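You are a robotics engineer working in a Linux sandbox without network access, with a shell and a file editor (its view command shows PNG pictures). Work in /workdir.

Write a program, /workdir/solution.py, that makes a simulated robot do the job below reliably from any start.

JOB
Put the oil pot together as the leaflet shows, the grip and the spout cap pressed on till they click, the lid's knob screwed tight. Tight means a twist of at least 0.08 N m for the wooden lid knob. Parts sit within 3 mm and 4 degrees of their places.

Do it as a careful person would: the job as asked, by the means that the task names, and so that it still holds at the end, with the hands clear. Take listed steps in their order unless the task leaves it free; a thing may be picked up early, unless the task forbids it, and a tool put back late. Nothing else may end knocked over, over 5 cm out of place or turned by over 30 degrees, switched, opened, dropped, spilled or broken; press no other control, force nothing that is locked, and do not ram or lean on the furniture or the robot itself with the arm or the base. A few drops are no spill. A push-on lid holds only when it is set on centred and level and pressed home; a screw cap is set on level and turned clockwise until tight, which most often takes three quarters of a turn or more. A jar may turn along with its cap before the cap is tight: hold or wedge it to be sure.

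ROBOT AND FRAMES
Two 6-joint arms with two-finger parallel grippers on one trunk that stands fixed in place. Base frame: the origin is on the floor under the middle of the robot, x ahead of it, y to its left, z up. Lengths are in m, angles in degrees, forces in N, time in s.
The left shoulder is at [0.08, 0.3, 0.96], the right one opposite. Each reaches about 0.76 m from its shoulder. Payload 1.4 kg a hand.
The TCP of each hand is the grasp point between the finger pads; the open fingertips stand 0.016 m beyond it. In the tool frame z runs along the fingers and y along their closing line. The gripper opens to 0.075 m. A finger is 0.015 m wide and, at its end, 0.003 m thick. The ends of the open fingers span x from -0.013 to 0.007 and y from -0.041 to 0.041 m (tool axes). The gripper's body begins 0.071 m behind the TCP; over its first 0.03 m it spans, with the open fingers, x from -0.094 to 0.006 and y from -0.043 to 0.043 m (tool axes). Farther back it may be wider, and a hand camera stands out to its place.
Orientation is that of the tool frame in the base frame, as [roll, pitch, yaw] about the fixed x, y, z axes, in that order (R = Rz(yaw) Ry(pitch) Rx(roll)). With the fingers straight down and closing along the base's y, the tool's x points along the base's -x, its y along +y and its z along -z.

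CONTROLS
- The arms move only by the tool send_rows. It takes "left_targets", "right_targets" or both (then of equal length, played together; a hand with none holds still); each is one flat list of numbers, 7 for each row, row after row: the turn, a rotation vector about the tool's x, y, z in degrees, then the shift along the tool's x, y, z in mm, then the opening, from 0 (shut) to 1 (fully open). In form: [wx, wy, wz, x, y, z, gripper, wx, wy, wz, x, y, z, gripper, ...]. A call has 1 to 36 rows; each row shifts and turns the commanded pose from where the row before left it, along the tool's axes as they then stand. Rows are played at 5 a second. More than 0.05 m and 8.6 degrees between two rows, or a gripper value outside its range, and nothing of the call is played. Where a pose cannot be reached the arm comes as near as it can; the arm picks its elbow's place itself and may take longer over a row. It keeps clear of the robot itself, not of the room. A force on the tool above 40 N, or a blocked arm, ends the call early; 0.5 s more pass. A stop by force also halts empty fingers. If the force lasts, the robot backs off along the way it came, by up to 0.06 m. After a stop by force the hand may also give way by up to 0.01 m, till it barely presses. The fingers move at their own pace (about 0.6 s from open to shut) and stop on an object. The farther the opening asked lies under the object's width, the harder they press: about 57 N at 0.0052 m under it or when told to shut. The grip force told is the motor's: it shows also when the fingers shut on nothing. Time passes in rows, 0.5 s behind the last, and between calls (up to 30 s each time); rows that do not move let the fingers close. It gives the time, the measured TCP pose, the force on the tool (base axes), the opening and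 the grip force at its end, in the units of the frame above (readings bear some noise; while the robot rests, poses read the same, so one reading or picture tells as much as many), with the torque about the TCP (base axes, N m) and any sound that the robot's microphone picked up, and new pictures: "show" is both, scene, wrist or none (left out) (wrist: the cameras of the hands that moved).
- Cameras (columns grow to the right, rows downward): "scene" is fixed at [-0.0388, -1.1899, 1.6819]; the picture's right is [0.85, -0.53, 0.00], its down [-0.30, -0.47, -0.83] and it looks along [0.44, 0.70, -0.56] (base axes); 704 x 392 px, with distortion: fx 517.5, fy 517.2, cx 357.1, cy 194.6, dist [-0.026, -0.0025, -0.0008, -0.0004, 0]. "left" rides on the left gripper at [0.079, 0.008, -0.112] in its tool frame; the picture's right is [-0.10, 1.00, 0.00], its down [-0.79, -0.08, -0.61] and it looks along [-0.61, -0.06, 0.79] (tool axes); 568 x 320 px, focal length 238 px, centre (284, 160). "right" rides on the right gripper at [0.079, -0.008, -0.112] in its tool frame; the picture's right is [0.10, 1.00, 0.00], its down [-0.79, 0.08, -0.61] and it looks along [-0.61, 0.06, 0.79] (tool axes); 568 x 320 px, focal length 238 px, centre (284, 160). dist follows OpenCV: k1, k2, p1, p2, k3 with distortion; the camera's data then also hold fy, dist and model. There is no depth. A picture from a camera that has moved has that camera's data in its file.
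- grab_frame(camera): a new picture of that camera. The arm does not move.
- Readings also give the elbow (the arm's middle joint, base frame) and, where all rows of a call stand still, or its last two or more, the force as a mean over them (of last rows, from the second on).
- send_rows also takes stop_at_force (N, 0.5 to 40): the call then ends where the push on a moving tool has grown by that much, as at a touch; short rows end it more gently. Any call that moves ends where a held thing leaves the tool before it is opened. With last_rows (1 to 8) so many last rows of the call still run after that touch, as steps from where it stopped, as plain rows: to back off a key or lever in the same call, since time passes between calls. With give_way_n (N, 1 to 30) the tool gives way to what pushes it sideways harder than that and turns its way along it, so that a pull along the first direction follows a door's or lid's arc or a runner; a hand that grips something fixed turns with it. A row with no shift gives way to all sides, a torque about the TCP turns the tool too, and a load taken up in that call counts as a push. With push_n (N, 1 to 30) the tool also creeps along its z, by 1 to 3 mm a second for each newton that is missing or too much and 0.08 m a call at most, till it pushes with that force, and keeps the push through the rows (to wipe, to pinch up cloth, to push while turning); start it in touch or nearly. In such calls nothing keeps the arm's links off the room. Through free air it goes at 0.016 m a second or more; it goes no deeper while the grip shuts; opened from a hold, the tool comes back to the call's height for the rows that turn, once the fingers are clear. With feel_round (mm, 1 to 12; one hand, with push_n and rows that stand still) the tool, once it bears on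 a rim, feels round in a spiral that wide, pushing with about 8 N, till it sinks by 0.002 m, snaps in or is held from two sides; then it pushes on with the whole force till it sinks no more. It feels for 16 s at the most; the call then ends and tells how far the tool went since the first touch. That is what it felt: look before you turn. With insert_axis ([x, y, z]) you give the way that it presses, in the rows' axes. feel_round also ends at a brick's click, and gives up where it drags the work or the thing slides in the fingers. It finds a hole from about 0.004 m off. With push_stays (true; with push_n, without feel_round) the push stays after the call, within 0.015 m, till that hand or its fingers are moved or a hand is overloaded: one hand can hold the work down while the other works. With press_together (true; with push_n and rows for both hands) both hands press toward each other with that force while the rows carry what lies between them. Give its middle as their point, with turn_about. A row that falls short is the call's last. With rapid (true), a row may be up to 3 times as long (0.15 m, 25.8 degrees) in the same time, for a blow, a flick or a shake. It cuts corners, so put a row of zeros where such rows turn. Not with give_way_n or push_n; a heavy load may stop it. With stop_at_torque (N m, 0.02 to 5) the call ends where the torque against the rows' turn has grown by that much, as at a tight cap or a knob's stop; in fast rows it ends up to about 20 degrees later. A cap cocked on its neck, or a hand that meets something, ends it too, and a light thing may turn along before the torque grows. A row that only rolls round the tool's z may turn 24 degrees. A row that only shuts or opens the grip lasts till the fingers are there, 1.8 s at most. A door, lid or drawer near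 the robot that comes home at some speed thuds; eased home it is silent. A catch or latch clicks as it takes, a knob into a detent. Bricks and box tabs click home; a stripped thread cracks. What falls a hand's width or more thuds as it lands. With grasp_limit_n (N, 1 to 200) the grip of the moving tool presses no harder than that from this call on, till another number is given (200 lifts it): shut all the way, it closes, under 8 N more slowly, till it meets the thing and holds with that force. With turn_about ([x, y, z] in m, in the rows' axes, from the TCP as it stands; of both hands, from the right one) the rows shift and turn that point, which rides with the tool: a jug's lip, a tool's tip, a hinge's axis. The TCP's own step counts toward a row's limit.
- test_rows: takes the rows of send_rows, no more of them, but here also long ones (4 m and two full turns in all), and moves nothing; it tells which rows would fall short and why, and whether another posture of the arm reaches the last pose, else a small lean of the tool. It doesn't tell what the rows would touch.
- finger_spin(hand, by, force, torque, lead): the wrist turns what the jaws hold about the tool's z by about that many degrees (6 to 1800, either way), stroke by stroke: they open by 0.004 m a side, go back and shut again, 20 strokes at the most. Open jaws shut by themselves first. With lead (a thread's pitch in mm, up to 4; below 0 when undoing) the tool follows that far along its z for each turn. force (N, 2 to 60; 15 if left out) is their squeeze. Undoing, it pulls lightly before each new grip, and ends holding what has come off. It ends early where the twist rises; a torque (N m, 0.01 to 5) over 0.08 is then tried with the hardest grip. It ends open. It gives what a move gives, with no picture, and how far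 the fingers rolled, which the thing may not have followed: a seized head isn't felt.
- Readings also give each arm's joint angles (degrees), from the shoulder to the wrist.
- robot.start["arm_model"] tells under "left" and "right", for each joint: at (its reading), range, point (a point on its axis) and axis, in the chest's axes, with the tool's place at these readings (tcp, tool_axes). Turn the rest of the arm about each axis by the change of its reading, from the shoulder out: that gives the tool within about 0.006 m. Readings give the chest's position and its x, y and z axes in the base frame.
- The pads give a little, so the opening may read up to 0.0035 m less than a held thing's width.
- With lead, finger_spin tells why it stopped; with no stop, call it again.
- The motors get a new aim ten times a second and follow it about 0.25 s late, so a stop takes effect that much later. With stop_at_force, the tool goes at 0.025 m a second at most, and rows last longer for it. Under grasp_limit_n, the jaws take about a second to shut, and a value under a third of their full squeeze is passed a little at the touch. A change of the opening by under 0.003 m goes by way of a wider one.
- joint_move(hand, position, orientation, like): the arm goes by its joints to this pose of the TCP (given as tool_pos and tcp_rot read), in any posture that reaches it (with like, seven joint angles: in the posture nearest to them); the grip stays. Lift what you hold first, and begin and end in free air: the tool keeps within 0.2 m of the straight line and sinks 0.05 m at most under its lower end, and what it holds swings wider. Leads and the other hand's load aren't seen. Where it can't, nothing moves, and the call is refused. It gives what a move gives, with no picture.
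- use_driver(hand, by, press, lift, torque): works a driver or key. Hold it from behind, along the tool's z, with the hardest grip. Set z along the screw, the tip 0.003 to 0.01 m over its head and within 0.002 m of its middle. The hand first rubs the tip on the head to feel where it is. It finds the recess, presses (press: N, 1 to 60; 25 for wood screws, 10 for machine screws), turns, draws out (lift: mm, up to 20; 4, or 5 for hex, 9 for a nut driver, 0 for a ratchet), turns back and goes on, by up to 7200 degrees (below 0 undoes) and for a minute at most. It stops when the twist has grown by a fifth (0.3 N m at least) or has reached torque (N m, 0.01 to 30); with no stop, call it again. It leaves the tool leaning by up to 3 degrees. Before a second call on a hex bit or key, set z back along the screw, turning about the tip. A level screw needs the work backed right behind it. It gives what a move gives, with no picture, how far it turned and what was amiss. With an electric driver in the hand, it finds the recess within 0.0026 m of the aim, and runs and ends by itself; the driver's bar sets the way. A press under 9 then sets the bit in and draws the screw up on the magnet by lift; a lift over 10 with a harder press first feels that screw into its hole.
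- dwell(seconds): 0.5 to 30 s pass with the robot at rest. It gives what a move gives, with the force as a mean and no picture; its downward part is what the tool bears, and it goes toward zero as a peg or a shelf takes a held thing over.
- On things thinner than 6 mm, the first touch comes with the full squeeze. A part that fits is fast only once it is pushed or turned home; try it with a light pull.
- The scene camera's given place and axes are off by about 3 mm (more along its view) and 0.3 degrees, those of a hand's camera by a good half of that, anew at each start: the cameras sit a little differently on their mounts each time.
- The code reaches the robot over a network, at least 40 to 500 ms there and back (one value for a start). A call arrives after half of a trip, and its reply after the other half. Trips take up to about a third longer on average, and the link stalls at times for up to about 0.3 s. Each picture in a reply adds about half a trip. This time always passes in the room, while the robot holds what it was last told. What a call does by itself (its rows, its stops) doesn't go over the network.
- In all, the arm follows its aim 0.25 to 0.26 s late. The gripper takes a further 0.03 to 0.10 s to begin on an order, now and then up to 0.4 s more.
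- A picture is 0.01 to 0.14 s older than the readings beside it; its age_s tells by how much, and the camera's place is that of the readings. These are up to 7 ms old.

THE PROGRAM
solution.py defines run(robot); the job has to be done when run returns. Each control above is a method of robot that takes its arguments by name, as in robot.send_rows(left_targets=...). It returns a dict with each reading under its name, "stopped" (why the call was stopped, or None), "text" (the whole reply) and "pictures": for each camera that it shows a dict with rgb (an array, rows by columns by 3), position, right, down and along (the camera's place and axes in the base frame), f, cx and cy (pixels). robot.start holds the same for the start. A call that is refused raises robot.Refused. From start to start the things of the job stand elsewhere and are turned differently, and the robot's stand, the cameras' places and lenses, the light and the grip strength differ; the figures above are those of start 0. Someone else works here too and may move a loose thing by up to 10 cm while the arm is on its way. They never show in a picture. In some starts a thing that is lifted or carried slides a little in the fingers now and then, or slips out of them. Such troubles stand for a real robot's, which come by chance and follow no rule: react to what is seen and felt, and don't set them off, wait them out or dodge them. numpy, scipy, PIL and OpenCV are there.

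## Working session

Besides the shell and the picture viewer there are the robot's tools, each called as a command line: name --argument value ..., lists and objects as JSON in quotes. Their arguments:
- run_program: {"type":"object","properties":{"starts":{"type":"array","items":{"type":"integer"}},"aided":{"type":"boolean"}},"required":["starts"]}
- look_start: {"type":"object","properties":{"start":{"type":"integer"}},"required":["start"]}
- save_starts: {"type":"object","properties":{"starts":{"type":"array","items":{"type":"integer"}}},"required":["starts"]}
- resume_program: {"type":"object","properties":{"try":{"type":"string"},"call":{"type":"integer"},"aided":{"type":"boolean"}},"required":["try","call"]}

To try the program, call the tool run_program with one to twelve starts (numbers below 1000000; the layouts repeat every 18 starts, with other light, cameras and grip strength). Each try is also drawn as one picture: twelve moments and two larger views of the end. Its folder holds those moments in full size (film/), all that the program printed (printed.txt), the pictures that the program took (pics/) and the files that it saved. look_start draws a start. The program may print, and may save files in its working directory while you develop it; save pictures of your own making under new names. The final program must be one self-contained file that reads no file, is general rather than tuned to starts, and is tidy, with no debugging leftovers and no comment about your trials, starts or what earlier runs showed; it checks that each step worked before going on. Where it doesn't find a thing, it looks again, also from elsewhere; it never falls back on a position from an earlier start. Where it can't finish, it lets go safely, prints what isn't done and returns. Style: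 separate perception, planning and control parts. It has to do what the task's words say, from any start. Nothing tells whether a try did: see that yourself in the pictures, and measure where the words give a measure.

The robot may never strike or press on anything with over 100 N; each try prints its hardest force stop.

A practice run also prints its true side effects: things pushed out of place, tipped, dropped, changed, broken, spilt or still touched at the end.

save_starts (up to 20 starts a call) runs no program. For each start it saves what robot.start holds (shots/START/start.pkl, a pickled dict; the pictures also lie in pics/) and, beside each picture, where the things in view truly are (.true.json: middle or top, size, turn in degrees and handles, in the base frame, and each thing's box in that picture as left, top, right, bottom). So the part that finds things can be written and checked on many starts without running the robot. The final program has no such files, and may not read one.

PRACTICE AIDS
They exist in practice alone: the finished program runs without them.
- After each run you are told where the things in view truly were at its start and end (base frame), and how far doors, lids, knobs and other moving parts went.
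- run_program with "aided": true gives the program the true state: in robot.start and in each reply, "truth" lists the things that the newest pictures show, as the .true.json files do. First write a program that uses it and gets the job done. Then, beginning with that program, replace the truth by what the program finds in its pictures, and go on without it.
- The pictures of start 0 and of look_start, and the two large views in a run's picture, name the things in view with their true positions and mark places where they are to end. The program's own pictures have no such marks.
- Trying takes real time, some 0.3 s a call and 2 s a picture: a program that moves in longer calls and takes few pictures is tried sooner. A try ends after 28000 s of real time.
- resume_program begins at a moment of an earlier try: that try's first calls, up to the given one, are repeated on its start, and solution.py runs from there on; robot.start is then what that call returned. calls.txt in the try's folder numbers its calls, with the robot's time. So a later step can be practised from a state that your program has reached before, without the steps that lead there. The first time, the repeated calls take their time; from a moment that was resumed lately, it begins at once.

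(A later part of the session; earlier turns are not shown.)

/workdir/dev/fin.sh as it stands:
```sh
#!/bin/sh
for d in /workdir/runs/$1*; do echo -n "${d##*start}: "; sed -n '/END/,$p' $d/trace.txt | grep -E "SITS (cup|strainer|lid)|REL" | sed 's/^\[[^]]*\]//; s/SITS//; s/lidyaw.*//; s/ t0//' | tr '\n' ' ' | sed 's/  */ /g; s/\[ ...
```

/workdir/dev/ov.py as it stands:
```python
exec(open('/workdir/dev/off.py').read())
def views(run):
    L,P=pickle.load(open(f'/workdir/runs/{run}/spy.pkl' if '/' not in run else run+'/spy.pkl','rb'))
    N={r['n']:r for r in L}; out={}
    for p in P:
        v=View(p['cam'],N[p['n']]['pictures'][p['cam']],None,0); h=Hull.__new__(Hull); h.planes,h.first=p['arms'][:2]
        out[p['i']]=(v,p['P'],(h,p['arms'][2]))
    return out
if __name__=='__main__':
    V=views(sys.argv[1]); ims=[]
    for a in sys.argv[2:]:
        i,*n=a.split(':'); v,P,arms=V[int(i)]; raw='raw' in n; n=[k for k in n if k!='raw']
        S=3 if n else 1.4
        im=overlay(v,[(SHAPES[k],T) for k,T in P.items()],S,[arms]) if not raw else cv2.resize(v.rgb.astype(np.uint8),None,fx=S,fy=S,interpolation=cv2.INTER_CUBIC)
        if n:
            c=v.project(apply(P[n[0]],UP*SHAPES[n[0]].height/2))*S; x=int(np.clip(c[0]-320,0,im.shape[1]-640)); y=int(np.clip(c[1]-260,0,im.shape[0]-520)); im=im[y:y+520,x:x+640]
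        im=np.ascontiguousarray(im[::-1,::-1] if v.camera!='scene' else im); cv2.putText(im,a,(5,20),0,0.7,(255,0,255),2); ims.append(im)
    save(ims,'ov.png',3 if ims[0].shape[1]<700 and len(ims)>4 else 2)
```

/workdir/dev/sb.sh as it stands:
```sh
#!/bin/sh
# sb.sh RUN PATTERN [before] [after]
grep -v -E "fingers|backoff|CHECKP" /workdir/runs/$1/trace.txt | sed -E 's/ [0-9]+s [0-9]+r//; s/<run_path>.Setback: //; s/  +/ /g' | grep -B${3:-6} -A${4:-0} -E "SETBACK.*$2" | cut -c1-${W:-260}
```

run_program --starts '[131,144,118,143,148,137,151,122,146,155]' --aided true

```text
start 131: the program ran to its end; ended at 930 s after 488 calls; force stops 0; side effects: none; picture: runs/028_start131/film.png
truly, at the start (base frame, m): oil pot middle [0.446, -0.057, 0.838], turned -89.0 degrees; filter cup middle [0.453, 0.145, 0.827], turned -89.0 degrees; charcoal cartridge middle [0.322, -0.242, 0.809], turned 46.0 degrees; mesh strainer middle [0.445, -0.254, 0.8], turned -178.0 degrees; oil pot lid middle [0.36, 0.309, 0.805], turned 26.0 degrees; wooden lid knob middle [0.429, -0.385, 0.801], turned 19.0 degrees; wooden grip middle [0.312, -0.11, 0.821], turned -82.0 degrees; spout cap middle [0.344, 0.133, 0.797], turned -113.0 degrees; green prep board middle [0.416, -0.051, 0.784], turned -89.0 degrees; white bowl with a dark rim middle [0.63, 0.2, 0.81], turned -90.0 degrees; right knob of the stove middle [0.575, 0.55, 0.832], turned to 0.0 degrees (shut 0.0, open 160.0); oil pot leaflet middle [0.665, -0.055, 0.9], turned -90.0 degrees
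truly, at the end (base frame, m): oil pot middle [0.447, -0.057, 0.838], turned -90.0 degrees; filter cup middle [0.448, -0.049, 0.871], turned -121.0 degrees; mesh strainer middle [0.434, -0.05, 0.9], turned -92.0 degrees; oil pot lid middle [0.448, -0.051, 0.924], turned -51.0 degrees; wooden lid knob middle [0.448, -0.051, 0.945], turned 31.0 degrees; wooden grip middle [0.447, -0.147, 0.843], turned -99.0 degrees; spout cap middle [0.447, 0.034, 0.879], turned -76.0 degrees; chilli middle [0.595, -0.35, 0.813], turned -96.0 degrees; right knob of the stove middle [0.575, 0.55, 0.832], turned to 0.0 degrees (shut 0.0, open 160.0); chilli middle [0.635, -0.35, 0.812], turned -82.0 degrees; green prep board middle [0.416, -0.051, 0.784], turned -89.0 degrees; white bowl with a dark rim middle [0.63, 0.2, 0.81], turned -90.0 degrees
truly, parts that move: right knob of the stove turns from 0 (shut) to 160 (open) degrees: 0 at the start, 0 to 0 on the way, 0 at the end; top drawer slides from 0 (shut) to 475 (open) mm: 0 at the start, 0 to 0 on the way, 0 at the end; second drawer slides from 0 (shut) to 475 (open) mm: 0 at the start, 0 to 0 on the way, 0 at the end; third drawer slides from 0 (shut) to 475 (open) mm: 0 at the start, 0 to 0 on the way, 0 at the end; dry goods cupboard door turns from 0 (shut) to 108 (open) degrees: 0 at the start, 0 to 0 on the way, 0 at the end
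Done: find the parts.
Done: put the grip on.
Done: put the cap on.
Setback: the cup is not where it was.
Done: put the cup on.
Done: put the cartridge on.
Done: put the strainer on.
Done: put the lid on.
Done: put the knob on.
Done: screw the knob tight.
Done: set the strainer and the lid straight.
The oil pot is put together.

start 144: the program ran to its end; ended at 902 s after 486 calls; force stops 0; side effects: none; picture: runs/028_start144/film.png
truly, at the start (base frame, m): oil pot middle [0.517, -0.17, 0.838], turned 104.0 degrees; filter cup middle [0.51, 0.045, 0.827], turned -90.0 degrees; charcoal cartridge middle [0.54, -0.544, 0.809], turned 61.0 degrees; mesh strainer middle [0.497, -0.355, 0.8], turned -90.0 degrees; oil pot lid middle [0.407, 0.222, 0.805], turned -147.0 degrees; wooden lid knob middle [0.444, -0.521, 0.801], turned 87.0 degrees; wooden grip middle [0.391, -0.14, 0.821], turned 32.0 degrees; spout cap middle [0.375, -0.345, 0.797], turned -115.0 degrees; right knob of the stove middle [0.625, 0.45, 0.832], turned to 0.0 degrees (shut 0.0, open 160.0)
truly, at the end (base frame, m): oil pot middle [0.517, -0.171, 0.838], turned 104.0 degrees; filter cup middle [0.521, -0.179, 0.871], turned -92.0 degrees; mesh strainer middle [0.532, -0.175, 0.9], turned 104.0 degrees; oil pot lid middle [0.518, -0.178, 0.924], turned 159.0 degrees; wooden lid knob middle [0.518, -0.178, 0.945], turned 130.0 degrees; wooden grip middle [0.496, -0.084, 0.843], turned 9.0 degrees; green prep board middle [0.47, -0.15, 0.784], turned -90.0 degrees; right knob of the stove middle [0.625, 0.45, 0.832], turned to 0.0 degrees (shut 0.0, open 160.0); chilli middle [0.645, -0.45, 0.813], turned -96.0 degrees; chilli middle [0.685, -0.45,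 0.812], turned -82.0 degrees
truly, parts that move: right knob of the stove turns from 0 (shut) to 160 (open) degrees: 0 at the start, 0 to 0 on the way, 0 at the end; top drawer slides from 0 (shut) to 475 (open) mm: 0 at the start, 0 to 0 on the way, 0 at the end; second drawer slides from 0 (shut) to 475 (open) mm: 0 at the start, 0 to 0 on the way, 0 at the end; dry goods cupboard door turns from 0 (shut) to 108 (open) degrees: 0 at the start, 0 to 0 on the way, 0 at the end; third drawer slides from 0 (shut) to 475 (open) mm: 0 at the start, 0 to 0 on the way, 0 at the end
Done: find the parts.
Done: put the grip on.
Done: put the cap on.
Done: put the cup on.
Done: put the cartridge on.
Done: put the strainer on.
Done: put the lid on.
Done: put the knob on.
Done: screw the knob tight.
Done: set the strainer and the lid straight.
The oil pot is put together.

start 118: the program ran to its end; ended at 1316 s after 496 calls; force stops 0; side effects: none; picture: runs/028_start118/film.png
truly, at the start (base frame, m): oil pot middle [0.578, -0.061, 0.838], turned 100.0 degrees; filter cup middle [0.541, 0.193, 0.827], turned -174.0 degrees; charcoal cartridge middle [0.437, -0.463, 0.806], turned 19.0 degrees; mesh strainer middle [0.562, -0.397, 0.8], turned 16.0 degrees; oil pot lid middle [0.52, 0.361, 0.804], turned 75.0 degrees; wooden lid knob middle [0.421, -0.215, 0.801], turned 102.0 degrees; wooden grip middle [0.543, -0.241, 0.821], turned -11.0 degrees; spout cap middle [0.391, -0.065, 0.791], turned 90.0 degrees
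truly, at the end (base frame, m): oil pot middle [0.578, -0.061, 0.838], turned 101.0 degrees; filter cup middle [0.58, -0.069, 0.871], turned 161.0 degrees; charcoal cartridge middle [0.581, -0.069, 0.857], turned 115.0 degrees; mesh strainer middle [0.562, -0.397, 0.8], turned 16.0 degrees; oil pot lid middle [0.52, 0.361, 0.804], turned 75.0 degrees; wooden lid knob middle [0.421, -0.215, 0.801], turned 102.0 degrees; wooden grip middle [0.561, 0.027, 0.843], turned -13.0 degrees; spout cap middle [0.595, -0.151, 0.879], turned -49.0 degrees; chilli middle [0.695, -0.35, 0.813], turned -96.0 degrees
truly, parts that move: right knob of the stove turns from 0 (shut) to 160 (open) degrees: 0 at the start, 0 to 0 on the way, 0 at the end; top drawer slides from 0 (shut) to 475 (open) mm: 0 at the start, 0 to 0 on the way, 0 at the end; dry goods cupboard door turns from 0 (shut) to 108 (open) degrees: 0 at the start, 0 to 0 on the way, 0 at the end; second drawer slides from 0 (shut) to 475 (open) mm: 0 at the start, 0 to 0 on the way, 0 at the end; third drawer slides from 0 (shut) to 475 (open) mm: 0 at the start, 0 to 0 on the way, 0 at the end
Done: find the parts.
Done: put the grip on.
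Done: put the cap on.
Done: put the cup on.
Done: put the cartridge on.
Setback: the strainer is not in sight.
Setback: the strainer cannot be made out.
Setback: the strainer is not in sight.
Setback: the strainer cannot be made out.
Setback: the strainer is not in sight.
Setback: the strainer cannot be made out.
Setback: the strainer is not in sight.
Setback: the strainer cannot be made out.
Setback: the strainer is not in sight.
Setback: the strainer cannot be made out.
Setback: the strainer is not in sight.
Setback: the strainer cannot be made out.
Setback: the strainer is not in sight.
Setback: the strainer cannot be made out.
Setback: the strainer is not in sight.
Setback: the strainer cannot be made out.
Not done: put the strainer on; put the lid on; put the knob on; screw the knob tight; set the strainer and the lid straight.

start 143: the program ran to its end; ended at 1025 s after 491 calls; force stops 0; side effects: none; picture: runs/028_start143/film.png
truly, at the start (base frame, m): oil pot middle [0.432, -0.102, 0.838], turned -3.0 degrees; filter cup middle [0.51, 0.095, 0.827], turned -90.0 degrees; charcoal cartridge middle [0.545, -0.515, 0.806], turned 34.0 degrees; mesh strainer middle [0.516, -0.276, 0.8], turned 16.0 degrees; oil pot lid middle [0.538, 0.252, 0.805], turned 173.0 degrees; wooden lid knob middle [0.395, -0.478, 0.801], turned 8.0 degrees; wooden grip middle [0.365, -0.255, 0.821], turned 113.0 degrees; spout cap middle [0.406, 0.085, 0.797], turned 121.0 degrees; green prep board middle [0.47, -0.1, 0.784], turned -90.0 degrees; chilli middle [0.645, -0.4, 0.813], turned -96.0 degrees
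truly, at the end (base frame, m): oil pot middle [0.433, -0.102, 0.838], turned -3.0 degrees; filter cup middle [0.424, -0.102, 0.871], turned -126.0 degrees; mesh strainer middle [0.425, -0.115, 0.9], turned -3.0 degrees; oil pot lid middle [0.426, -0.102, 0.924], turned 125.0 degrees; wooden lid knob middle [0.426, -0.102, 0.945], turned 50.0 degrees; wooden grip middle [0.522, -0.106, 0.843], turned 105.0 degrees; right knob of the stove middle [0.625, 0.5, 0.832], turned to 0.0 degrees (shut 0.0, open 160.0); green prep board middle [0.47, -0.1, 0.784], turned -90.0 degrees; chilli middle [0.645, -0.4, 0.813], turned -96.0 degrees; chilli middle [0.685, -0.4, 0.812], turned -82.0 degrees
truly, parts that move: right knob of the stove turns from 0 (shut) to 160 (open) degrees: 0 at the start, 0 to 0 on the way, 0 at the end; top drawer slides from 0 (shut) to 475 (open) mm: 0 at the start, 0 to 0 on the way, 0 at the end; dry goods cupboard door turns from 0 (shut) to 108 (open) degrees: 0 at the start, 0 to 0 on the way, 0 at the end; second drawer slides from 0 (shut) to 475 (open) mm: 0 at the start, 0 to 0 on the way, 0 at the end; third drawer slides from 0 (shut) to 475 (open) mm: 0 at the start, 0 to 0 on the way, 0 at the end
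Done: find the parts.
Done: put the grip on.
Done: put the cap on.
Done: put the cup on.
Done: put the cartridge on.
Done: put the strainer on.
Done: put the lid on.
Done: put the knob on.
Done: screw the knob tight.
Done: set the strainer and the lid straight.
The oil pot is put together.

start 148: the program ran to its end; ended at 1082 s after 555 calls; force stops 0; side effects: none; picture: runs/028_start148/film.png
truly, at the start (base frame, m): oil pot middle [0.462, -0.133, 0.838], turned 178.0 degrees; filter cup middle [0.504, 0.034, 0.827], turned -70.0 degrees; charcoal cartridge middle [0.505, -0.393, 0.809], turned -114.0 degrees; mesh strainer middle [0.497, -0.269, 0.8], turned -90.0 degrees; oil pot lid middle [0.453, 0.342, 0.805], turned -108.0 degrees; wooden lid knob middle [0.47, -0.458, 0.801], turned 145.0 degrees; wooden grip middle [0.368, 0.081, 0.821], turned 137.0 degrees; spout cap middle [0.396, 0.009, 0.797], turned -163.0 degrees; green prep board middle [0.47, -0.064, 0.784], turned -90.0 degrees; white bowl with a dark rim middle [0.68, 0.2, 0.81], turned -90.0 degrees
truly, at the end (base frame, m): oil pot middle [0.464, -0.134, 0.838], turned 178.0 degrees; filter cup middle [0.472, -0.135, 0.871], turned -82.0 degrees; mesh strainer middle [0.471, -0.122, 0.9], turned 179.0 degrees; oil pot lid middle [0.47, -0.135, 0.924], turned 131.0 degrees; wooden lid knob middle [0.47, -0.135, 0.945], turned 162.0 degrees; wooden grip middle [0.374, -0.131, 0.843], turned 117.0 degrees; chilli middle [0.645, -0.35, 0.813], turned -96.0 degrees; right knob of the stove middle [0.625, 0.55, 0.832], turned to 0.0 degrees (shut 0.0, open 160.0); green prep board middle [0.471, -0.064, 0.784], turned -90.0 degrees; chilli middle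 [0.685, -0.35, 0.812], turned -82.0 degrees
truly, parts that move: right knob of the stove turns from 0 (shut) to 160 (open) degrees: 0 at the start, 0 to 0 on the way, 0 at the end; top drawer slides from 0 (shut) to 475 (open) mm: 0 at the start, 0 to 0 on the way, 0 at the end; second drawer slides from 0 (shut) to 475 (open) mm: 0 at the start, 0 to 0 on the way, 0 at the end; dry goods cupboard door turns from 0 (shut) to 108 (open) degrees: 0 at the start, 0 to 0 on the way, 0 at the end; third drawer slides from 0 (shut) to 475 (open) mm: 0 at the start, 0 to 0 on the way, 0 at the end
Done: find the parts.
Done: put the grip on.
Done: put the cap on.
Done: put the cup on.
Done: put the cartridge on.
Done: put the strainer on.
Done: put the lid on.
Done: put the knob on.
Done: screw the knob tight.
Done: set the strainer and the lid straight.
The oil pot is put together.

start 137: the program ran to its end; ended at 1085 s after 573 calls; force stops 0; side effects: none; picture: runs/028_start137/film.png
truly, at the start (base frame, m): oil pot middle [0.55, -0.007, 0.838], turned -90.0 degrees; filter cup middle [0.559, 0.195, 0.827], turned -90.0 degrees; charcoal cartridge middle [0.429, -0.212, 0.809], turned 175.0 degrees; mesh strainer middle [0.549, -0.205, 0.8], turned -90.0 degrees; oil pot lid middle [0.465, 0.392, 0.805], turned -68.0 degrees; wooden lid knob middle [0.568, -0.422, 0.795], turned 153.0 degrees; wooden grip middle [0.436, 0.057, 0.821], turned 72.0 degrees; spout cap middle [0.396, -0.002, 0.789], turned -60.0 degrees; chilli middle [0.695, -0.3, 0.813], turned -96.0 degrees; green prep board middle [0.52, 0.0, 0.784], turned -90.0 degrees; chilli middle [0.735, -0.3, 0.812], turned -82.0 degrees; wooden board middle [0.8,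 -0.295, 0.791], turned 0.0 degrees; dry goods cupboard door middle [0.419, -0.246, 0.448], turned to 0.0 degrees (shut 0.0, open 108.0)
truly, at the end (base frame, m): oil pot middle [0.551, -0.007, 0.838], turned -90.0 degrees; filter cup middle [0.551, 0.001, 0.871], turned -116.0 degrees; mesh strainer middle [0.538, 0.001, 0.9], turned -89.0 degrees; oil pot lid middle [0.551, 0.001, 0.924], turned -130.0 degrees; wooden lid knob middle [0.551, 0.001, 0.945], turned -120.0 degrees; wooden grip middle [0.551, -0.097, 0.843], turned 48.0 degrees; spout cap middle [0.551, 0.084, 0.879], turned -35.0 degrees
truly, parts that move: dry goods cupboard door turns from 0 (shut) to 108 (open) degrees: 0 at the start, 0 to 0 on the way, 0 at the end; right knob of the stove turns from 0 (shut) to 160 (open) degrees: 0 at the start, 0 to 0 on the way, 0 at the end; top drawer slides from 0 (shut) to 475 (open) mm: 0 at the start, 0 to 0 on the way, 0 at the end; second drawer slides from 0 (shut) to 475 (open) mm: 0 at the start, 0 to 0 on the way, 0 at the end; third drawer slides from 0 (shut) to 475 (open) mm: 0 at the start, 0 to 0 on the way, 0 at the end; right pan cupboard door turns from 0 (shut) to 108 (open) degrees: 0 at the start, 0 to 0 on the way, 0 at the end
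Done: find the parts.
Done: put the grip on.
Done: put the cap on.
Done: put the cup on.
Setback: neither hand can get at the cartridge.
Done: put the cartridge on.
Done: put the strainer on.
Done: put the lid on.
Done: put the knob on.
Done: screw the knob tight.
Done: set the strainer and the lid straight.
The oil pot is put together.

start 151: the program ran to its end; ended at 967 s after 522 calls; force stops 0; side effects: none; picture: runs/028_start151/film.png
truly, at the start (base frame, m): oil pot middle [0.5, 0.043, 0.838], turned -90.0 degrees; filter cup middle [0.53, 0.228, 0.827], turned 173.0 degrees; charcoal cartridge middle [0.501, -0.259, 0.809], turned 77.0 degrees; mesh strainer middle [0.497, -0.155, 0.8], turned -90.0 degrees; oil pot lid middle [0.42, 0.457, 0.805], turned 26.0 degrees; wooden lid knob middle [0.423, -0.316, 0.801], turned 170.0 degrees; wooden grip middle [0.396, -0.119, 0.821], turned -178.0 degrees; spout cap middle [0.384, -0.215, 0.797], turned 43.0 degrees; chilli middle [0.645, -0.25, 0.813], turned -96.0 degrees; chilli middle [0.685, -0.25, 0.812], turned -82.0 degrees; green prep board middle [0.47, 0.05, 0.784], turned -90.0 degrees; wooden board middle [0.75, -0.245, 0.791], turned 0.0 degrees; garlic bulb middle [0.75, -0.2, 0.828], turned -90.0 degrees; dry goods cupboard door middle [0.369, -0.196, 0.448], turned to 0.0 degrees (shut 0.0, open 108.0); ginger root middle [0.84, -0.245, 0.816], turned -70.0 degrees
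truly, at the end (base frame, m): oil pot middle [0.442, 0.01, 0.838], turned -83.0 degrees; filter cup middle [0.441, 0.018, 0.871], turned 138.0 degrees; mesh strainer middle [0.429, 0.017, 0.9], turned -84.0 degrees; oil pot lid middle [0.441, 0.018, 0.924], turned -93.0 degrees; wooden lid knob middle [0.441, 0.018, 0.945], turned -171.0 degrees; wooden grip middle [0.453, -0.079, 0.843], turned -142.0 degrees; spout cap middle [0.432, 0.101, 0.879], turned 97.0 degrees; chilli middle [0.645, -0.25, 0.813], turned -96.0 degrees; green prep board middle [0.47, 0.05, 0.784], turned -90.0 degrees; white bowl with a dark rim middle [0.68, 0.3, 0.81], turned -90.0 degrees
truly, parts that move: dry goods cupboard door turns from 0 (shut) to 108 (open) degrees: 0 at the start, 0 to 0 on the way, 0 at the end; right knob of the stove turns from 0 (shut) to 160 (open) degrees: 0 at the start, 0 to 0 on the way, 0 at the end; top drawer slides from 0 (shut) to 475 (open) mm: 0 at the start, 0 to 0 on the way, 0 at the end; second drawer slides from 0 (shut) to 475 (open) mm: 0 at the start, 0 to 0 on the way, 0 at the end
Done: find the parts.
Setback: the grip did not click.
Done: put the grip on.
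Done: put the cap on.
Done: put the cup on.
Done: put the cartridge on.
Done: put the strainer on.
Done: put the lid on.
Done: put the knob on.
Done: screw the knob tight.
Done: set the strainer and the lid straight.
The oil pot is put together.

start 122: the program ran to its end; ended at 1147 s after 536 calls; force stops 0; side effects: none; picture: runs/028_start122/film.png
truly, at the start (base frame, m): oil pot middle [0.503, 0.005, 0.838], turned -90.0 degrees; filter cup middle [0.512, 0.207, 0.827], turned -90.0 degrees; charcoal cartridge middle [0.395, -0.04, 0.809], turned 4.0 degrees; mesh strainer middle [0.498, -0.189, 0.8], turned 5.0 degrees; oil pot lid middle [0.471, 0.386, 0.805], turned 158.0 degrees; wooden lid knob middle [0.379, -0.19, 0.801], turned -168.0 degrees; wooden grip middle [0.422, 0.175, 0.821], turned -172.0 degrees; spout cap middle [0.398, -0.259, 0.797], turned 171.0 degrees; chilli middle [0.645, -0.3, 0.813], turned -96.0 degrees; chilli middle [0.685, -0.3, 0.812], turned -82.0 degrees; green prep board middle [0.473, 0.012, 0.784], turned -90.0 degrees; garlic bulb middle [0.75, -0.25, 0.828], turned -90.0 degrees; wooden board middle [0.75, -0.295, 0.791], turned 0.0 degrees; oil pot leaflet middle [0.715, -0.005, 0.9], turned -90.0 degrees; white bowl with a dark rim middle [0.68, 0.25, 0.81], turned -90.0 degrees; dry goods cupboard door middle [0.369, -0.246, 0.448], turned to 0.0 degrees (shut 0.0, open 108.0)
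truly, at the end (base frame, m): oil pot middle [0.5, 0.006, 0.838], turned -93.0 degrees; filter cup middle [0.502, 0.012, 0.871], turned -109.0 degrees; mesh strainer middle [0.487, 0.014, 0.9], turned -91.0 degrees; oil pot lid middle [0.501, 0.013, 0.924], turned 107.0 degrees; wooden lid knob middle [0.501, 0.013, 0.945], turned -165.0 degrees; wooden grip middle [0.496, -0.084, 0.843], turned 161.0 degrees; spout cap middle [0.505, 0.097, 0.879], turned -177.0 degrees; chilli middle [0.645, -0.3, 0.813], turned -96.0 degrees; right knob of the stove middle [0.625, 0.6, 0.832], turned to 0.0 degrees (shut 0.0, open 160.0); chilli middle [0.685, -0.3, 0.812], turned -82.0 degrees
truly, parts that move: dry goods cupboard door turns from 0 (shut) to 108 (open) degrees: 0 at the start, 0 to 0 on the way, 0 at the end; right knob of the stove turns from 0 (shut) to 160 (open) degrees: 0 at the start, 0 to 0 on the way, 0 at the end; top drawer slides from 0 (shut) to 475 (open) mm: 0 at the start, 0 to 0 on the way, 0 at the end; second drawer slides from 0 (shut) to 475 (open) mm: 0 at the start, 0 to 0 on the way, 0 at the end; third drawer slides from 0 (shut) to 475 (open) mm: 0 at the start, 0 to 0 on the way, 0 at the end
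Done: find the parts.
Done: put the grip on.
Done: put the cap on.
Done: put the cup on.
Done: put the cartridge on.
Done: put the strainer on.
Done: put the lid on.
Done: put the knob on.
Done: screw the knob tight.
Done: set the strainer and the lid straight.
The oil pot is put together.

start 146: the program ran to its end; ended at 866 s after 455 calls; force stops 0; side effects: none; picture: runs/028_start146/film.png
truly, at the start (base frame, m): oil pot middle [0.434, -0.001, 0.838], turned -19.0 degrees; filter cup middle [0.46, 0.195, 0.827], turned -90.0 degrees; charcoal cartridge middle [0.447, -0.331, 0.809], turned -90.0 degrees; mesh strainer middle [0.447, -0.205, 0.8], turned -90.0 degrees; oil pot lid middle [0.367, 0.41, 0.804], turned 23.0 degrees; wooden lid knob middle [0.33, -0.391, 0.801], turned 49.0 degrees; wooden grip middle [0.479, 0.332, 0.821], turned -121.0 degrees; spout cap middle [0.322, 0.182, 0.797], turned -132.0 degrees; chilli middle [0.595, -0.3, 0.813], turned -96.0 degrees; chilli middle [0.635, -0.3, 0.812], turned -82.0 degrees; wooden board middle [0.7, -0.295, 0.791], turned 0.0 degrees; green prep board middle [0.42, 0.0, 0.784], turned -90.0 degrees; oil pot leaflet middle [0.665, -0.005, 0.9], turned -90.0 degrees; dry goods cupboard door middle [0.319, -0.246, 0.448], turned to 0.0 degrees (shut 0.0, open 108.0)
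truly, at the end (base frame, m): oil pot middle [0.434, -0.001, 0.838], turned -20.0 degrees; filter cup middle [0.427, 0.001, 0.871], turned -106.0 degrees; mesh strainer middle [0.424, -0.01, 0.9], turned -19.0 degrees; oil pot lid middle [0.428, 0.002, 0.924], turned -92.0 degrees; wooden lid knob middle [0.428, 0.002, 0.945], turned 84.0 degrees; wooden grip middle [0.519, -0.032, 0.843], turned -135.0 degrees; spout cap middle [0.348, 0.03, 0.879], turned -145.0 degrees; chilli middle [0.595, -0.3, 0.813], turned -96.0 degrees; right knob of the stove middle [0.575, 0.6, 0.832], turned to 0.0 degrees (shut 0.0, open 160.0); chilli middle [0.635, -0.3, 0.812], turned -82.0 degrees; white bowl with a dark rim middle [0.63, 0.25, 0.81], turned -90.0 degrees; top drawer middle [0.521, 0.182, 0.672], slid to 0.0 (shut 0.0, open 0.475)
truly, parts that move: dry goods cupboard door turns from 0 (shut) to 108 (open) degrees: 0 at the start, 0 to 0 on the way, 0 at the end; right knob of the stove turns from 0 (shut) to 160 (open) degrees: 0 at the start, 0 to 0 on the way, 0 at the end; top drawer slides from 0 (shut) to 475 (open) mm: 0 at the start, 0 to 0 on the way, 0 at the end; second drawer slides from 0 (shut) to 475 (open) mm: 0 at the start, 0 to 0 on the way, 0 at the end; third drawer slides from 0 (shut) to 475 (open) mm: 0 at the start, 0 to 0 on the way, 0 at the end
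Done: find the parts.
Done: put the grip on.
Done: put the cap on.
Done: put the cup on.
Done: put the cartridge on.
Done: put the strainer on.
Done: put the lid on.
Done: put the knob on.
Done: screw the knob tight.
Done: set the strainer and the lid straight.
The oil pot is put together.

start 155: the program ran to its end; ended at 1050 s after 529 calls; force stops 0; side effects: none; picture: runs/028_start155/film.png
truly, at the start (base frame, m): oil pot middle [0.55, -0.007, 0.838], turned -90.0 degrees; filter cup middle [0.559, 0.195, 0.827], turned -90.0 degrees; charcoal cartridge middle [0.429, -0.212, 0.809], turned 175.0 degrees; mesh strainer middle [0.549, -0.205, 0.8], turned -90.0 degrees; oil pot lid middle [0.465, 0.392, 0.805], turned -68.0 degrees; wooden lid knob middle [0.568, -0.422, 0.795], turned 153.0 degrees; wooden grip middle [0.436, 0.057, 0.821], turned 72.0 degrees; spout cap middle [0.396, -0.002, 0.789], turned -60.0 degrees; chilli middle [0.695, -0.3, 0.813], turned -96.0 degrees; green prep board middle [0.52, 0.0, 0.784], turned -90.0 degrees; chilli middle [0.735, -0.3, 0.812], turned -82.0 degrees; garlic bulb middle [0.8, -0.25, 0.828], turned -90.0 degrees; wooden board middle [0.8, -0.295, 0.791], turned 0.0 degrees; dry goods cupboard door middle [0.419, -0.246, 0.448], turned to 0.0 degrees (shut 0.0, open 108.0)
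truly, at the end (base frame, m): oil pot middle [0.551, -0.007, 0.838], turned -90.0 degrees; filter cup middle [0.552, 0.001, 0.871], turned -116.0 degrees; mesh strainer middle [0.537, 0.001, 0.9], turned -89.0 degrees; oil pot lid middle [0.55, 0.0, 0.924], turned -119.0 degrees; wooden lid knob middle [0.55, 0.0, 0.945], turned -110.0 degrees; wooden grip middle [0.552, -0.097, 0.843], turned 49.0 degrees; spout cap middle [0.55, 0.084, 0.879], turned -35.0 degrees
truly, parts that move: dry goods cupboard door turns from 0 (shut) to 108 (open) degrees: 0 at the start, 0 to 0 on the way, 0 at the end; right knob of the stove turns from 0 (shut) to 160 (open) degrees: 0 at the start, 0 to 0 on the way, 0 at the end; top drawer slides from 0 (shut) to 475 (open) mm: 0 at the start, 0 to 0 on the way, 0 at the end; second drawer slides from 0 (shut) to 475 (open) mm: 0 at the start, 0 to 0 on the way, 0 at the end; third drawer slides from 0 (shut) to 475 (open) mm: 0 at the start, 0 to 0 on the way, 0 at the end
Done: find the parts.
Done: put the grip on.
Done: put the cap on.
Done: put the cup on.
Done: put the cartridge on.
Done: put the strainer on.
Done: put the lid on.
Done: put the knob on.
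Done: screw the knob tight.
Done: set the strainer and the lid straight.
The oil pot is put together.
```

```bash
cd /workdir; sh dev/fin.sh 028; grep -E "strainer|stra" runs/028_start118/trace.txt | cut -c1-230 | head -70
```

```text
118:  cup [-1.6 -1.4 -0.7 -0.6 0.4 0. ] TRUE[-1.2 -0.4 0. ] lid [430. -25.5 -119.5 -6. 7.2 -101.3] TRUE[432.3 -23.6 -119.8] t9 REL 0 
122:  cup [0.7 0.1 0. 0.2 -0.2 -0. ] TRUE[0.9 1.7 0. ] strainer [-0.1 -0.4 0.3 0.2 -0.1 2. ] TRUE[-0.8 0.1 0.1] y2 lid [-0.3 0.1 0.6 0.1 -0. 1.9] TRUE[-0. 0.6 0.2] REL -1079 
131:  cup [-1.2 0.3 -0. 0.2 0.1 0. ] TRUE[-1. 1. 0.] strainer [-1.6 0.6 0.5 0.2 -0. -0.3] TRUE[0.5 0.5 0.1] y-2 lid [0.3 0.2 1.1 0.2 -0.1 -0.4] TRUE[1. 1. 0.2] REL -1079 
137:  cup [-0.7 -0.9 -0.1 0.2 -0.1 0. ] TRUE[-1. 0. 0.] strainer [-0.5 -0.8 0.2 0.2 -0.1 1.2] TRUE[-1.2 0.5 0.1] y1 lid [-0.3 -0.3 0.5 0.2 -0.1 0.9] TRUE[-1. 0. 0.2] REL -1080 
143:  cup [-1.8 -0.6 0.2 0.1 -0.1 -0. ] TRUE[-2. -0.5 0. ] strainer [-1.1 -0.4 0.3 0. -0.2 1.4] TRUE[-0.3 0.1 0.1] y0 lid [-0. -0.6 0.4 -0. -0.3 1.4] TRUE[0. -0.4 0.2] REL -1079 
144:  cup [-0.9 -1.9 0.2 -0.1 -0.1 -0. ] TRUE[-1.7 -1.9 -0. ] strainer [-1.2 -2.1 0.3 -0.2 -0. 0.6] TRUE[-0.5 -0.1 0.1] y0 lid [0.5 0.6 0.3 -0.2 0.1 0.7] TRUE[-0. 0.7 0.2] REL -1080 
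146:  cup [0.3 0.1 -0.2 0.2 -0.1 0. ] TRUE[-0.3 -0.5 0. ] strainer [0.4 0.6 -0.1 0.2 -0.4 1.9] TRUE[0.4 1.6 0.1] y1 lid [0.5 1.2 0.1 0.2 -0.6 1.9] TRUE[0.3 0.8 0.2] REL -1080 
148:  cup [-1.7 0.7 -0.3 0.3 0.4 -0. ] TRUE[-1. 0.7 -0. ] strainer [-0.8 0.5 0.2 0.3 0.3 0.4] TRUE[0.2 1.3 0.1] y1 lid [1. 0.7 0.8 0.3 0.3 0.4] TRUE[1. 0.8 0.2] REL -1081 
151:  cup [-1.4 -1.3 0. 0.1 0. -0. ] TRUE[-1.1 -0. 0. ] strainer [-1.7 -1.1 0.3 0.1 0.1 0.3] TRUE[-1.3 1.4 0.1] y-1 lid [-1.5 -1.1 0.6 0.1 0.1 0.3] TRUE[-1.1 -0. 0.2] REL -1079 
155:  cup [-1.3 0.1 -0.2 0.4 0.2 -0. ] TRUE[-1. 1. 0.] strainer [-0.7 -1.1 0.2 0.4 0. 0.9] TRUE[-1.2 -0.5 0.1] y1 lid [0.3 -1.1 0.6 0.3 -0.1 0.6] TRUE[-0. -1. 0.2] REL -1080 
[17 49s 101r]   search 4 strainer True [(0.93, [561.0, -387.0], 0), (0.93, [571.0, -387.0], 0)] err[-4.  -3.8  0.3] tilt 0.0/0 yaw -16.0
[17 49s 102r] look 5 right stra+.93/63/1.0/.8/2 pot+.88/67/1.0/.2/1 cart+.97/37/1.0/.5/4 stra+.92/61/1.0/1.0/0 grip+1.00/59/1.0/1.0/0 cap+.91/31/1.0/1.0/4
[17 49s 103r] look 0 scene pot+.72/45/1.0/.9/1 cup+.94/51/1.0/1.0/0 cart+.90/36/1.0/1.0/0 stra+.92/46/1.0/1.0/0 grip+.70/19/.9/1.0/0 lid+.53/20/1.0/1.0/1
[17 49s 110r]   turn strainer False 5 [7.1 6.1] err[-3.7 -4.1  0.3] tilt 0.0/0 yaw -16.0
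[17 49s 110r] strainer err[-3.7 -4.1  0.3] tilt 0.0/0 yaw -16.0
[17 49s 112r]   turn strainer False 5 [7.1 6.1] err[-3.7 -4.1  0.3] tilt 0.0/0 yaw -16.0
[19 76s 152r] look 7 right stra+.97/116/.9/1.0/0 grip+.90/83/1.0/.7/0
[19 76s 154r]   turn strainer False 6 [8.6 7.6] err[-3.5 -4.1  0.3] tilt 0.1/0 yaw -16.0
[21 83s 163r] look 8 right pot+1.00/17/1.0/.0/2 stra+.85/132/1.0/1.0/1 grip+1.00/22/1.0/.2/0 knob+1.00/53/1.0/1.0/0 cap+.88/22/1.0/1.0/4
[21 83s 165r]   turn strainer False 7 [12.4  8.8] err[-3.5 -4.1  0.4] tilt 0.0/0 yaw -16.0
[23 93s 174r] look 9 right cart+.98/97/1.0/1.0/3 stra+1.00/105/1.0/1.0/4
[23 93s 177r]   turn strainer False 7 [14.8  9.8] err[-3.8 -4.3  0.4] tilt 0.0/0 yaw -16.0
[224 479s 633r] SEEK strainer
[227 490s 642r]   search 52 strainer False [] 
[229 496s 646r]   search 53 strainer False [] 
[231 501s 651r]   search 54 strainer False [] 
[233 507s 656r]   search 55 strainer False [] 
[236 518s 665r]   search 56 strainer False [] 
[238 524s 670r]   search 57 strainer False [] 
[240 529s 674r]   search 58 strainer False [] 
[241 536s 681r] SETBACK <run_path>.Setback: the strainer is not in sight
[241 536s 681r] SEEK strainer
[242 536s 684r]   search 59 strainer False [] 
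[244 543s 689r]   search 60 strainer False [] 
[246 549s 695r]   search 61 strainer False [] 
[248 554s 700r]   search 62 strainer False [] 
[251 566s 709r]   search 63 strainer True [(0.93, [557.0, -385.0], 0)] err[-3.6 -3.5  0.3] tilt 0.0/0 yaw -16.0
[251 566s 709r] found strainer err[-3.6 -3.5  0.3] tilt 0.0/0 yaw -16.0
[251 566s 710r]   turn strainer False 1 [3.1 2. ] err[-3.6 -3.5  0.3] tilt 0.0/0 yaw -16.0
[253 572s 715r] look 64 right stra+.93/63/1.0/.8/0 stra+1.00/101/.9/1.0/0
[253 572s 716r]   turn strainer False 2 [5.1 4.6] err[-3.6 -3.7  0.3] tilt 0.0/0 yaw -16.0
[255 577s 722r] look 65 right pot+1.00/24/1.0/.1/1 stra+.86/132/1.0/1.0/2 knob+.98/55/1.0/1.0/0
[255 577s 723r]   turn strainer False 3 [7.1 5.2] err[-3.5 -3.9  0.4] tilt 0.0/0 yaw -16.0
[257 585s 731r] look 66 right stra+1.00/106/1.0/1.0/3
[257 585s 732r]   turn strainer False 4 [13.7 11.1] err[-3.6 -3.9  0.4] tilt 0.1/0 yaw -16.0
[258 592s 737r] SETBACK <run_path>.Setback: the strainer cannot be made out
[258 592s 737r] SEEK strainer
[259 592s 739r]   search 67 strainer False [] 
[261 598s 744r]   search 68 strainer False [] 
[263 603s 749r]   search 69 strainer False [] 
[265 608s 754r]   search 70 strainer False [] 
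[268 620s 763r]   search 71 strainer False [] 
[270 626s 769r]   search 72 strainer False [] 
[272 631s 775r]   search 73 strainer False [] 
[273 638s 781r] SETBACK <run_path>.Setback: the strainer is not in sight
[273 638s 781r] SEEK strainer
[274 638s 784r]   search 74 strainer False [] 
[276 645s 788r]   search 75 strainer False [] 
[278 650s 793r]   search 76 strainer False [] 
[280 656s 798r]   search 77 strainer False [] 
[283 667s 807r]   search 78 strainer True [(0.93, [562.0, -385.0], 0)] err[-3.3 -3.9  0.3] tilt 0.0/0 yaw -16.0
[283 667s 807r] found strainer err[-3.3 -3.9  0.3] tilt 0.0/0 yaw -16.0
[283 667s 807r]   turn strainer False 1 [2.7 2.4] err[-3.3 -3.9  0.3] tilt 0.0/0 yaw -16.0
[285 674s 812r] look 79 right stra+.93/62/1.0/.8/0 stra+1.00/109/.9/1.0/0
[285 674s 812r]   turn strainer False 2 [5.4 3.8] err[-3.3 -3.8  0.3] tilt 0.0/0 yaw -16.0
[287 679s 817r] look 80 right pot+1.00/22/1.0/.1/0 stra+.87/132/1.0/1.0/1 knob+.98/53/1.0/1.0/0
[287 679s 818r]   turn strainer False 3 [7.2 3.6] err[-3.1 -3.9  0.3] tilt 0.0/0 yaw -16.0
[289 686s 824r] look 81 right stra+1.00/105/1.0/1.0/4
[289 686s 825r]   turn strainer False 4 [13.9 12.7] err[-3.2 -3.9  0.4] tilt 0.1/0 yaw -16.0
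[290 693s 830r] SETBACK <run_path>.Setback: the strainer cannot be made out
[291 694s 830r] SEEK strainer
[292 694s 832r]   search 82 strainer False [] 
[294 700s 837r]   search 83 strainer False [] 
[296 705s 843r]   search 84 strainer False [] 
[298 710s 850r]   search 85 strainer False [] 
[301 722s 860r]   search 86 strainer False [] 
[303 727s 866r]   search 87 strainer False [] 
[305 733s 873r]   search 88 strainer False [] 
[306 740s 881r] SETBACK <run_path>.Setback: the strainer is not in sight
[307 743s 884r] SEEK strainer
```

```bash
cd /workdir && grep -E "search .* pot|SETBACK|POT|MOVED" runs/028_start151/trace.txt | cut -c1-200 | head; W=200 sh dev/sb.sh 028_start151 "did not click" 10 1; for s in 131 144 118 143 148 137 151 122 146 155; do grep -c "blocked" runs/028_start$s/trace.txt; done | tr '\n' ' '
```

```text
[18 49s 42r]   search 0 pot True [(0.88, [507.0, 48.0], 0), (0.88, [532.0, 48.0], 0)] err[15.7  6.4 -0. ] tilt 0.0/0 yaw 90.0
[59 131s 264r] SETBACK <run_path>.Setback: the grip did not click
[61 135s 271r]   search 14 pot False [] err[59.8 32.   0.2] tilt 0.0/0 yaw -6.9
[63 140s 280r]   search 15 pot False [] err[59.8 32.1  0.2] tilt 0.0/0 yaw -6.9
[65 149s 295r]   search 16 pot True [(0.9, [444.0, 14.0], 0)] err[8.3 4.3 0.1] tilt 0.0/0 yaw 83.0
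[31] travel right [497.4 -49. 955.7] q [30. 39. 58. 57. 93. 16.] err [-0.5 1.1 -1.4 -0.3 -0.2 0. ]
[32] look 10 right pot+.82/229/1.0/1.0/1 cup+.72/89/1.0/.8/2 stra+1.00/21/.0/.0/1 grip+.95/60/1.0/1.0/1
[33] travel left [394.2 37.9 931. ] q [ 38. 0. 130. -8. 90. 3.] err [-0.8 -2.5 -2.6 0.2 0.1 -0.2]
[34] look 11 left pot-.10/23/.9/.7/-1 cart+.80/40/.9/.9/2 stra?.48/31/.9/1.0/-1 grip+.90/47/1.0/.7/1 knob+.96/27/.9/1.0/2 cap+1.00/28/.9/1.0/1
[36] settle right [-0.2 -0.5 -0.2 -0.1 -0. -0. ]
[37] look 12 right pot-.08/25/.8/1.0/-1 cup+.72/78/.9/.7/1 stra+1.00/52/1.0/.2/0 grip+.97/61/1.0/1.0/0
[38] look 13 left pot-.04/10/1.0/.6/-1 cart+.85/40/1.0/.9/0 stra?.47/30/.9/1.0/-1 grip-.20/10/.4/.7/-1 knob+.96/27/.9/1.0/0 cap+1.00/28/.9/1.0/0 grip-.33/20/.2/.9/-1
[38] settle right [-0.2 -0.6 0.4 0. -0.2 -0. ]
[38] lined grip err[ 3.8 -1.3 -0.7] tilt 0.2/0 pot err[59.6 32. 0.2] tilt 0.1/0 yaw -6.9 ['right', 'left']
[47] sink 9.5 0.2,-0.2,42.6 L-3 F1 | -0.2,-0.2,37.6 L-2 F0 | -0.2,0.5,33.7 L0 F1 | 0.2,0.4,29.2 L2 F2 | 1.1,0.0,24.1 L3 F2 | 0.0,-0.3,17.5 L2 F1 | 1.4,0.1,15.5 L6 F2 | 3.4,0.2,13.9 L11 F3 | 5.6,1.2,9.
[59] SETBACK the grip did not click
[59] SEEK pot
0 0 0 0 0 0 0 0 0 0 
```

```bash
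cd /workdir && export OMP_NUM_THREADS=1; cat dev/zoom.py; cat dev/off.py | head -60; ls runs/028_start118/pics | head -12
```

```text
exec(open('/workdir/dev/ov.py').read().split("if __name__")[0])
V=views(sys.argv[1]); n=sys.argv[2]; ims=[]
for i in sys.argv[3:]:
    v,P,arms=V[int(i)]; S=6; c=v.project(apply(P[n],UP*SHAPES[n].height/2))*S; pair=[]
    for im in (cv2.resize(v.rgb,None,fx=S,fy=S,interpolation=cv2.INTER_CUBIC),overlay(v,[(SHAPES[n],P[n])],S,[arms])):
        x=int(np.clip(c[0]-150,0,im.shape[1]-300)); y=int(np.clip(c[1]-150,0,im.shape[0]-300)); pair.append(im[y:y+300,x:x+300][::-1,::-1])
    im=np.ascontiguousarray(np.vstack(pair)); cv2.putText(im,i,(5,20),0,0.7,(255,0,255),2); ims.append(im)
save(ims,'ov.png',5)
import sys,pickle,glob,time,os
for f in sorted(glob.glob('/workdir/src/[a-z]_*.py')): exec(compile(open(f).read(),f,'exec'))
np.set_printoptions(suppress=True,linewidth=200,precision=2)
TN={'pot':'oil pot','cup':'filter cup','lid':'oil pot lid','strainer':'mesh strainer','cartridge':'charcoal cartridge','grip':'wooden grip','knob':'wooden lid knob','cap':'spout cap'}
def truepose(n,th):
    T=upright(th['centre'][:2]+[th['centre'][2]-th['size'][2]/2 if th.get('tilt') else th['foot_top_z'][0]],th['yaw']*DEG)
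    return T@frame({'pot':[-0.007,0,0],'strainer':[0,0.0135,0]}.get(n,[0,0,0]))
def load(run): return pickle.load(open(f'/workdir/runs/{run}/log.pkl','rb'))
def truths(L):
    T={}
    for r in L:
        for th in r.get('truth') or []: T.setdefault(th['name'],th)
    return {n:truepose(n,T[t]) for n,t in TN.items() if t in T}
def overlay(view,placed,S=3,extra=[]):
    im=cv2.resize(view.rgb.astype(np.uint8),None,fx=S,fy=S,interpolation=cv2.INTER_CUBIC)
    for i,(sh,T) in enumerate(placed):
        if T[2,3]<0.03: continue
        e=visible_edges(view,sh,T,placed[:i]+placed[i+1:]+extra); e=select(e,view.shows(e.pixels))
        for p,t,g in zip(e.pixels,is_telling(e),e.ring):
            cv2.circle(im,tuple(np.round(((p+.5)*S-.5)*16).astype(int)),14,(0,255,255) if g else (255,255,0) if t else (80,80,255),-1,cv2.LINE_AA,4)
    return im
def save(ims,out,cols=1):
    h=max(i.shape[0] for i in ims);w=max(i.shape[1] for i in ims); W=np.zeros((h*((len(ims)+cols-1)//cols),w*cols,3),np.uint8)
    for k,i in enumerate(ims): W[k//cols*h:k//cols*h+i.shape[0],k%cols*w:k%cols*w+i.shape[1]]=i
    cv2.imwrite('/workdir/pics/'+out,W[...,::-1])
000_left.json
000_left.png
000_right.json
000_right.png
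000_scene.json
000_scene.png
004_scene.json
004_scene.png
006_left.json
006_left.png
009_left.json
009_left.png
```

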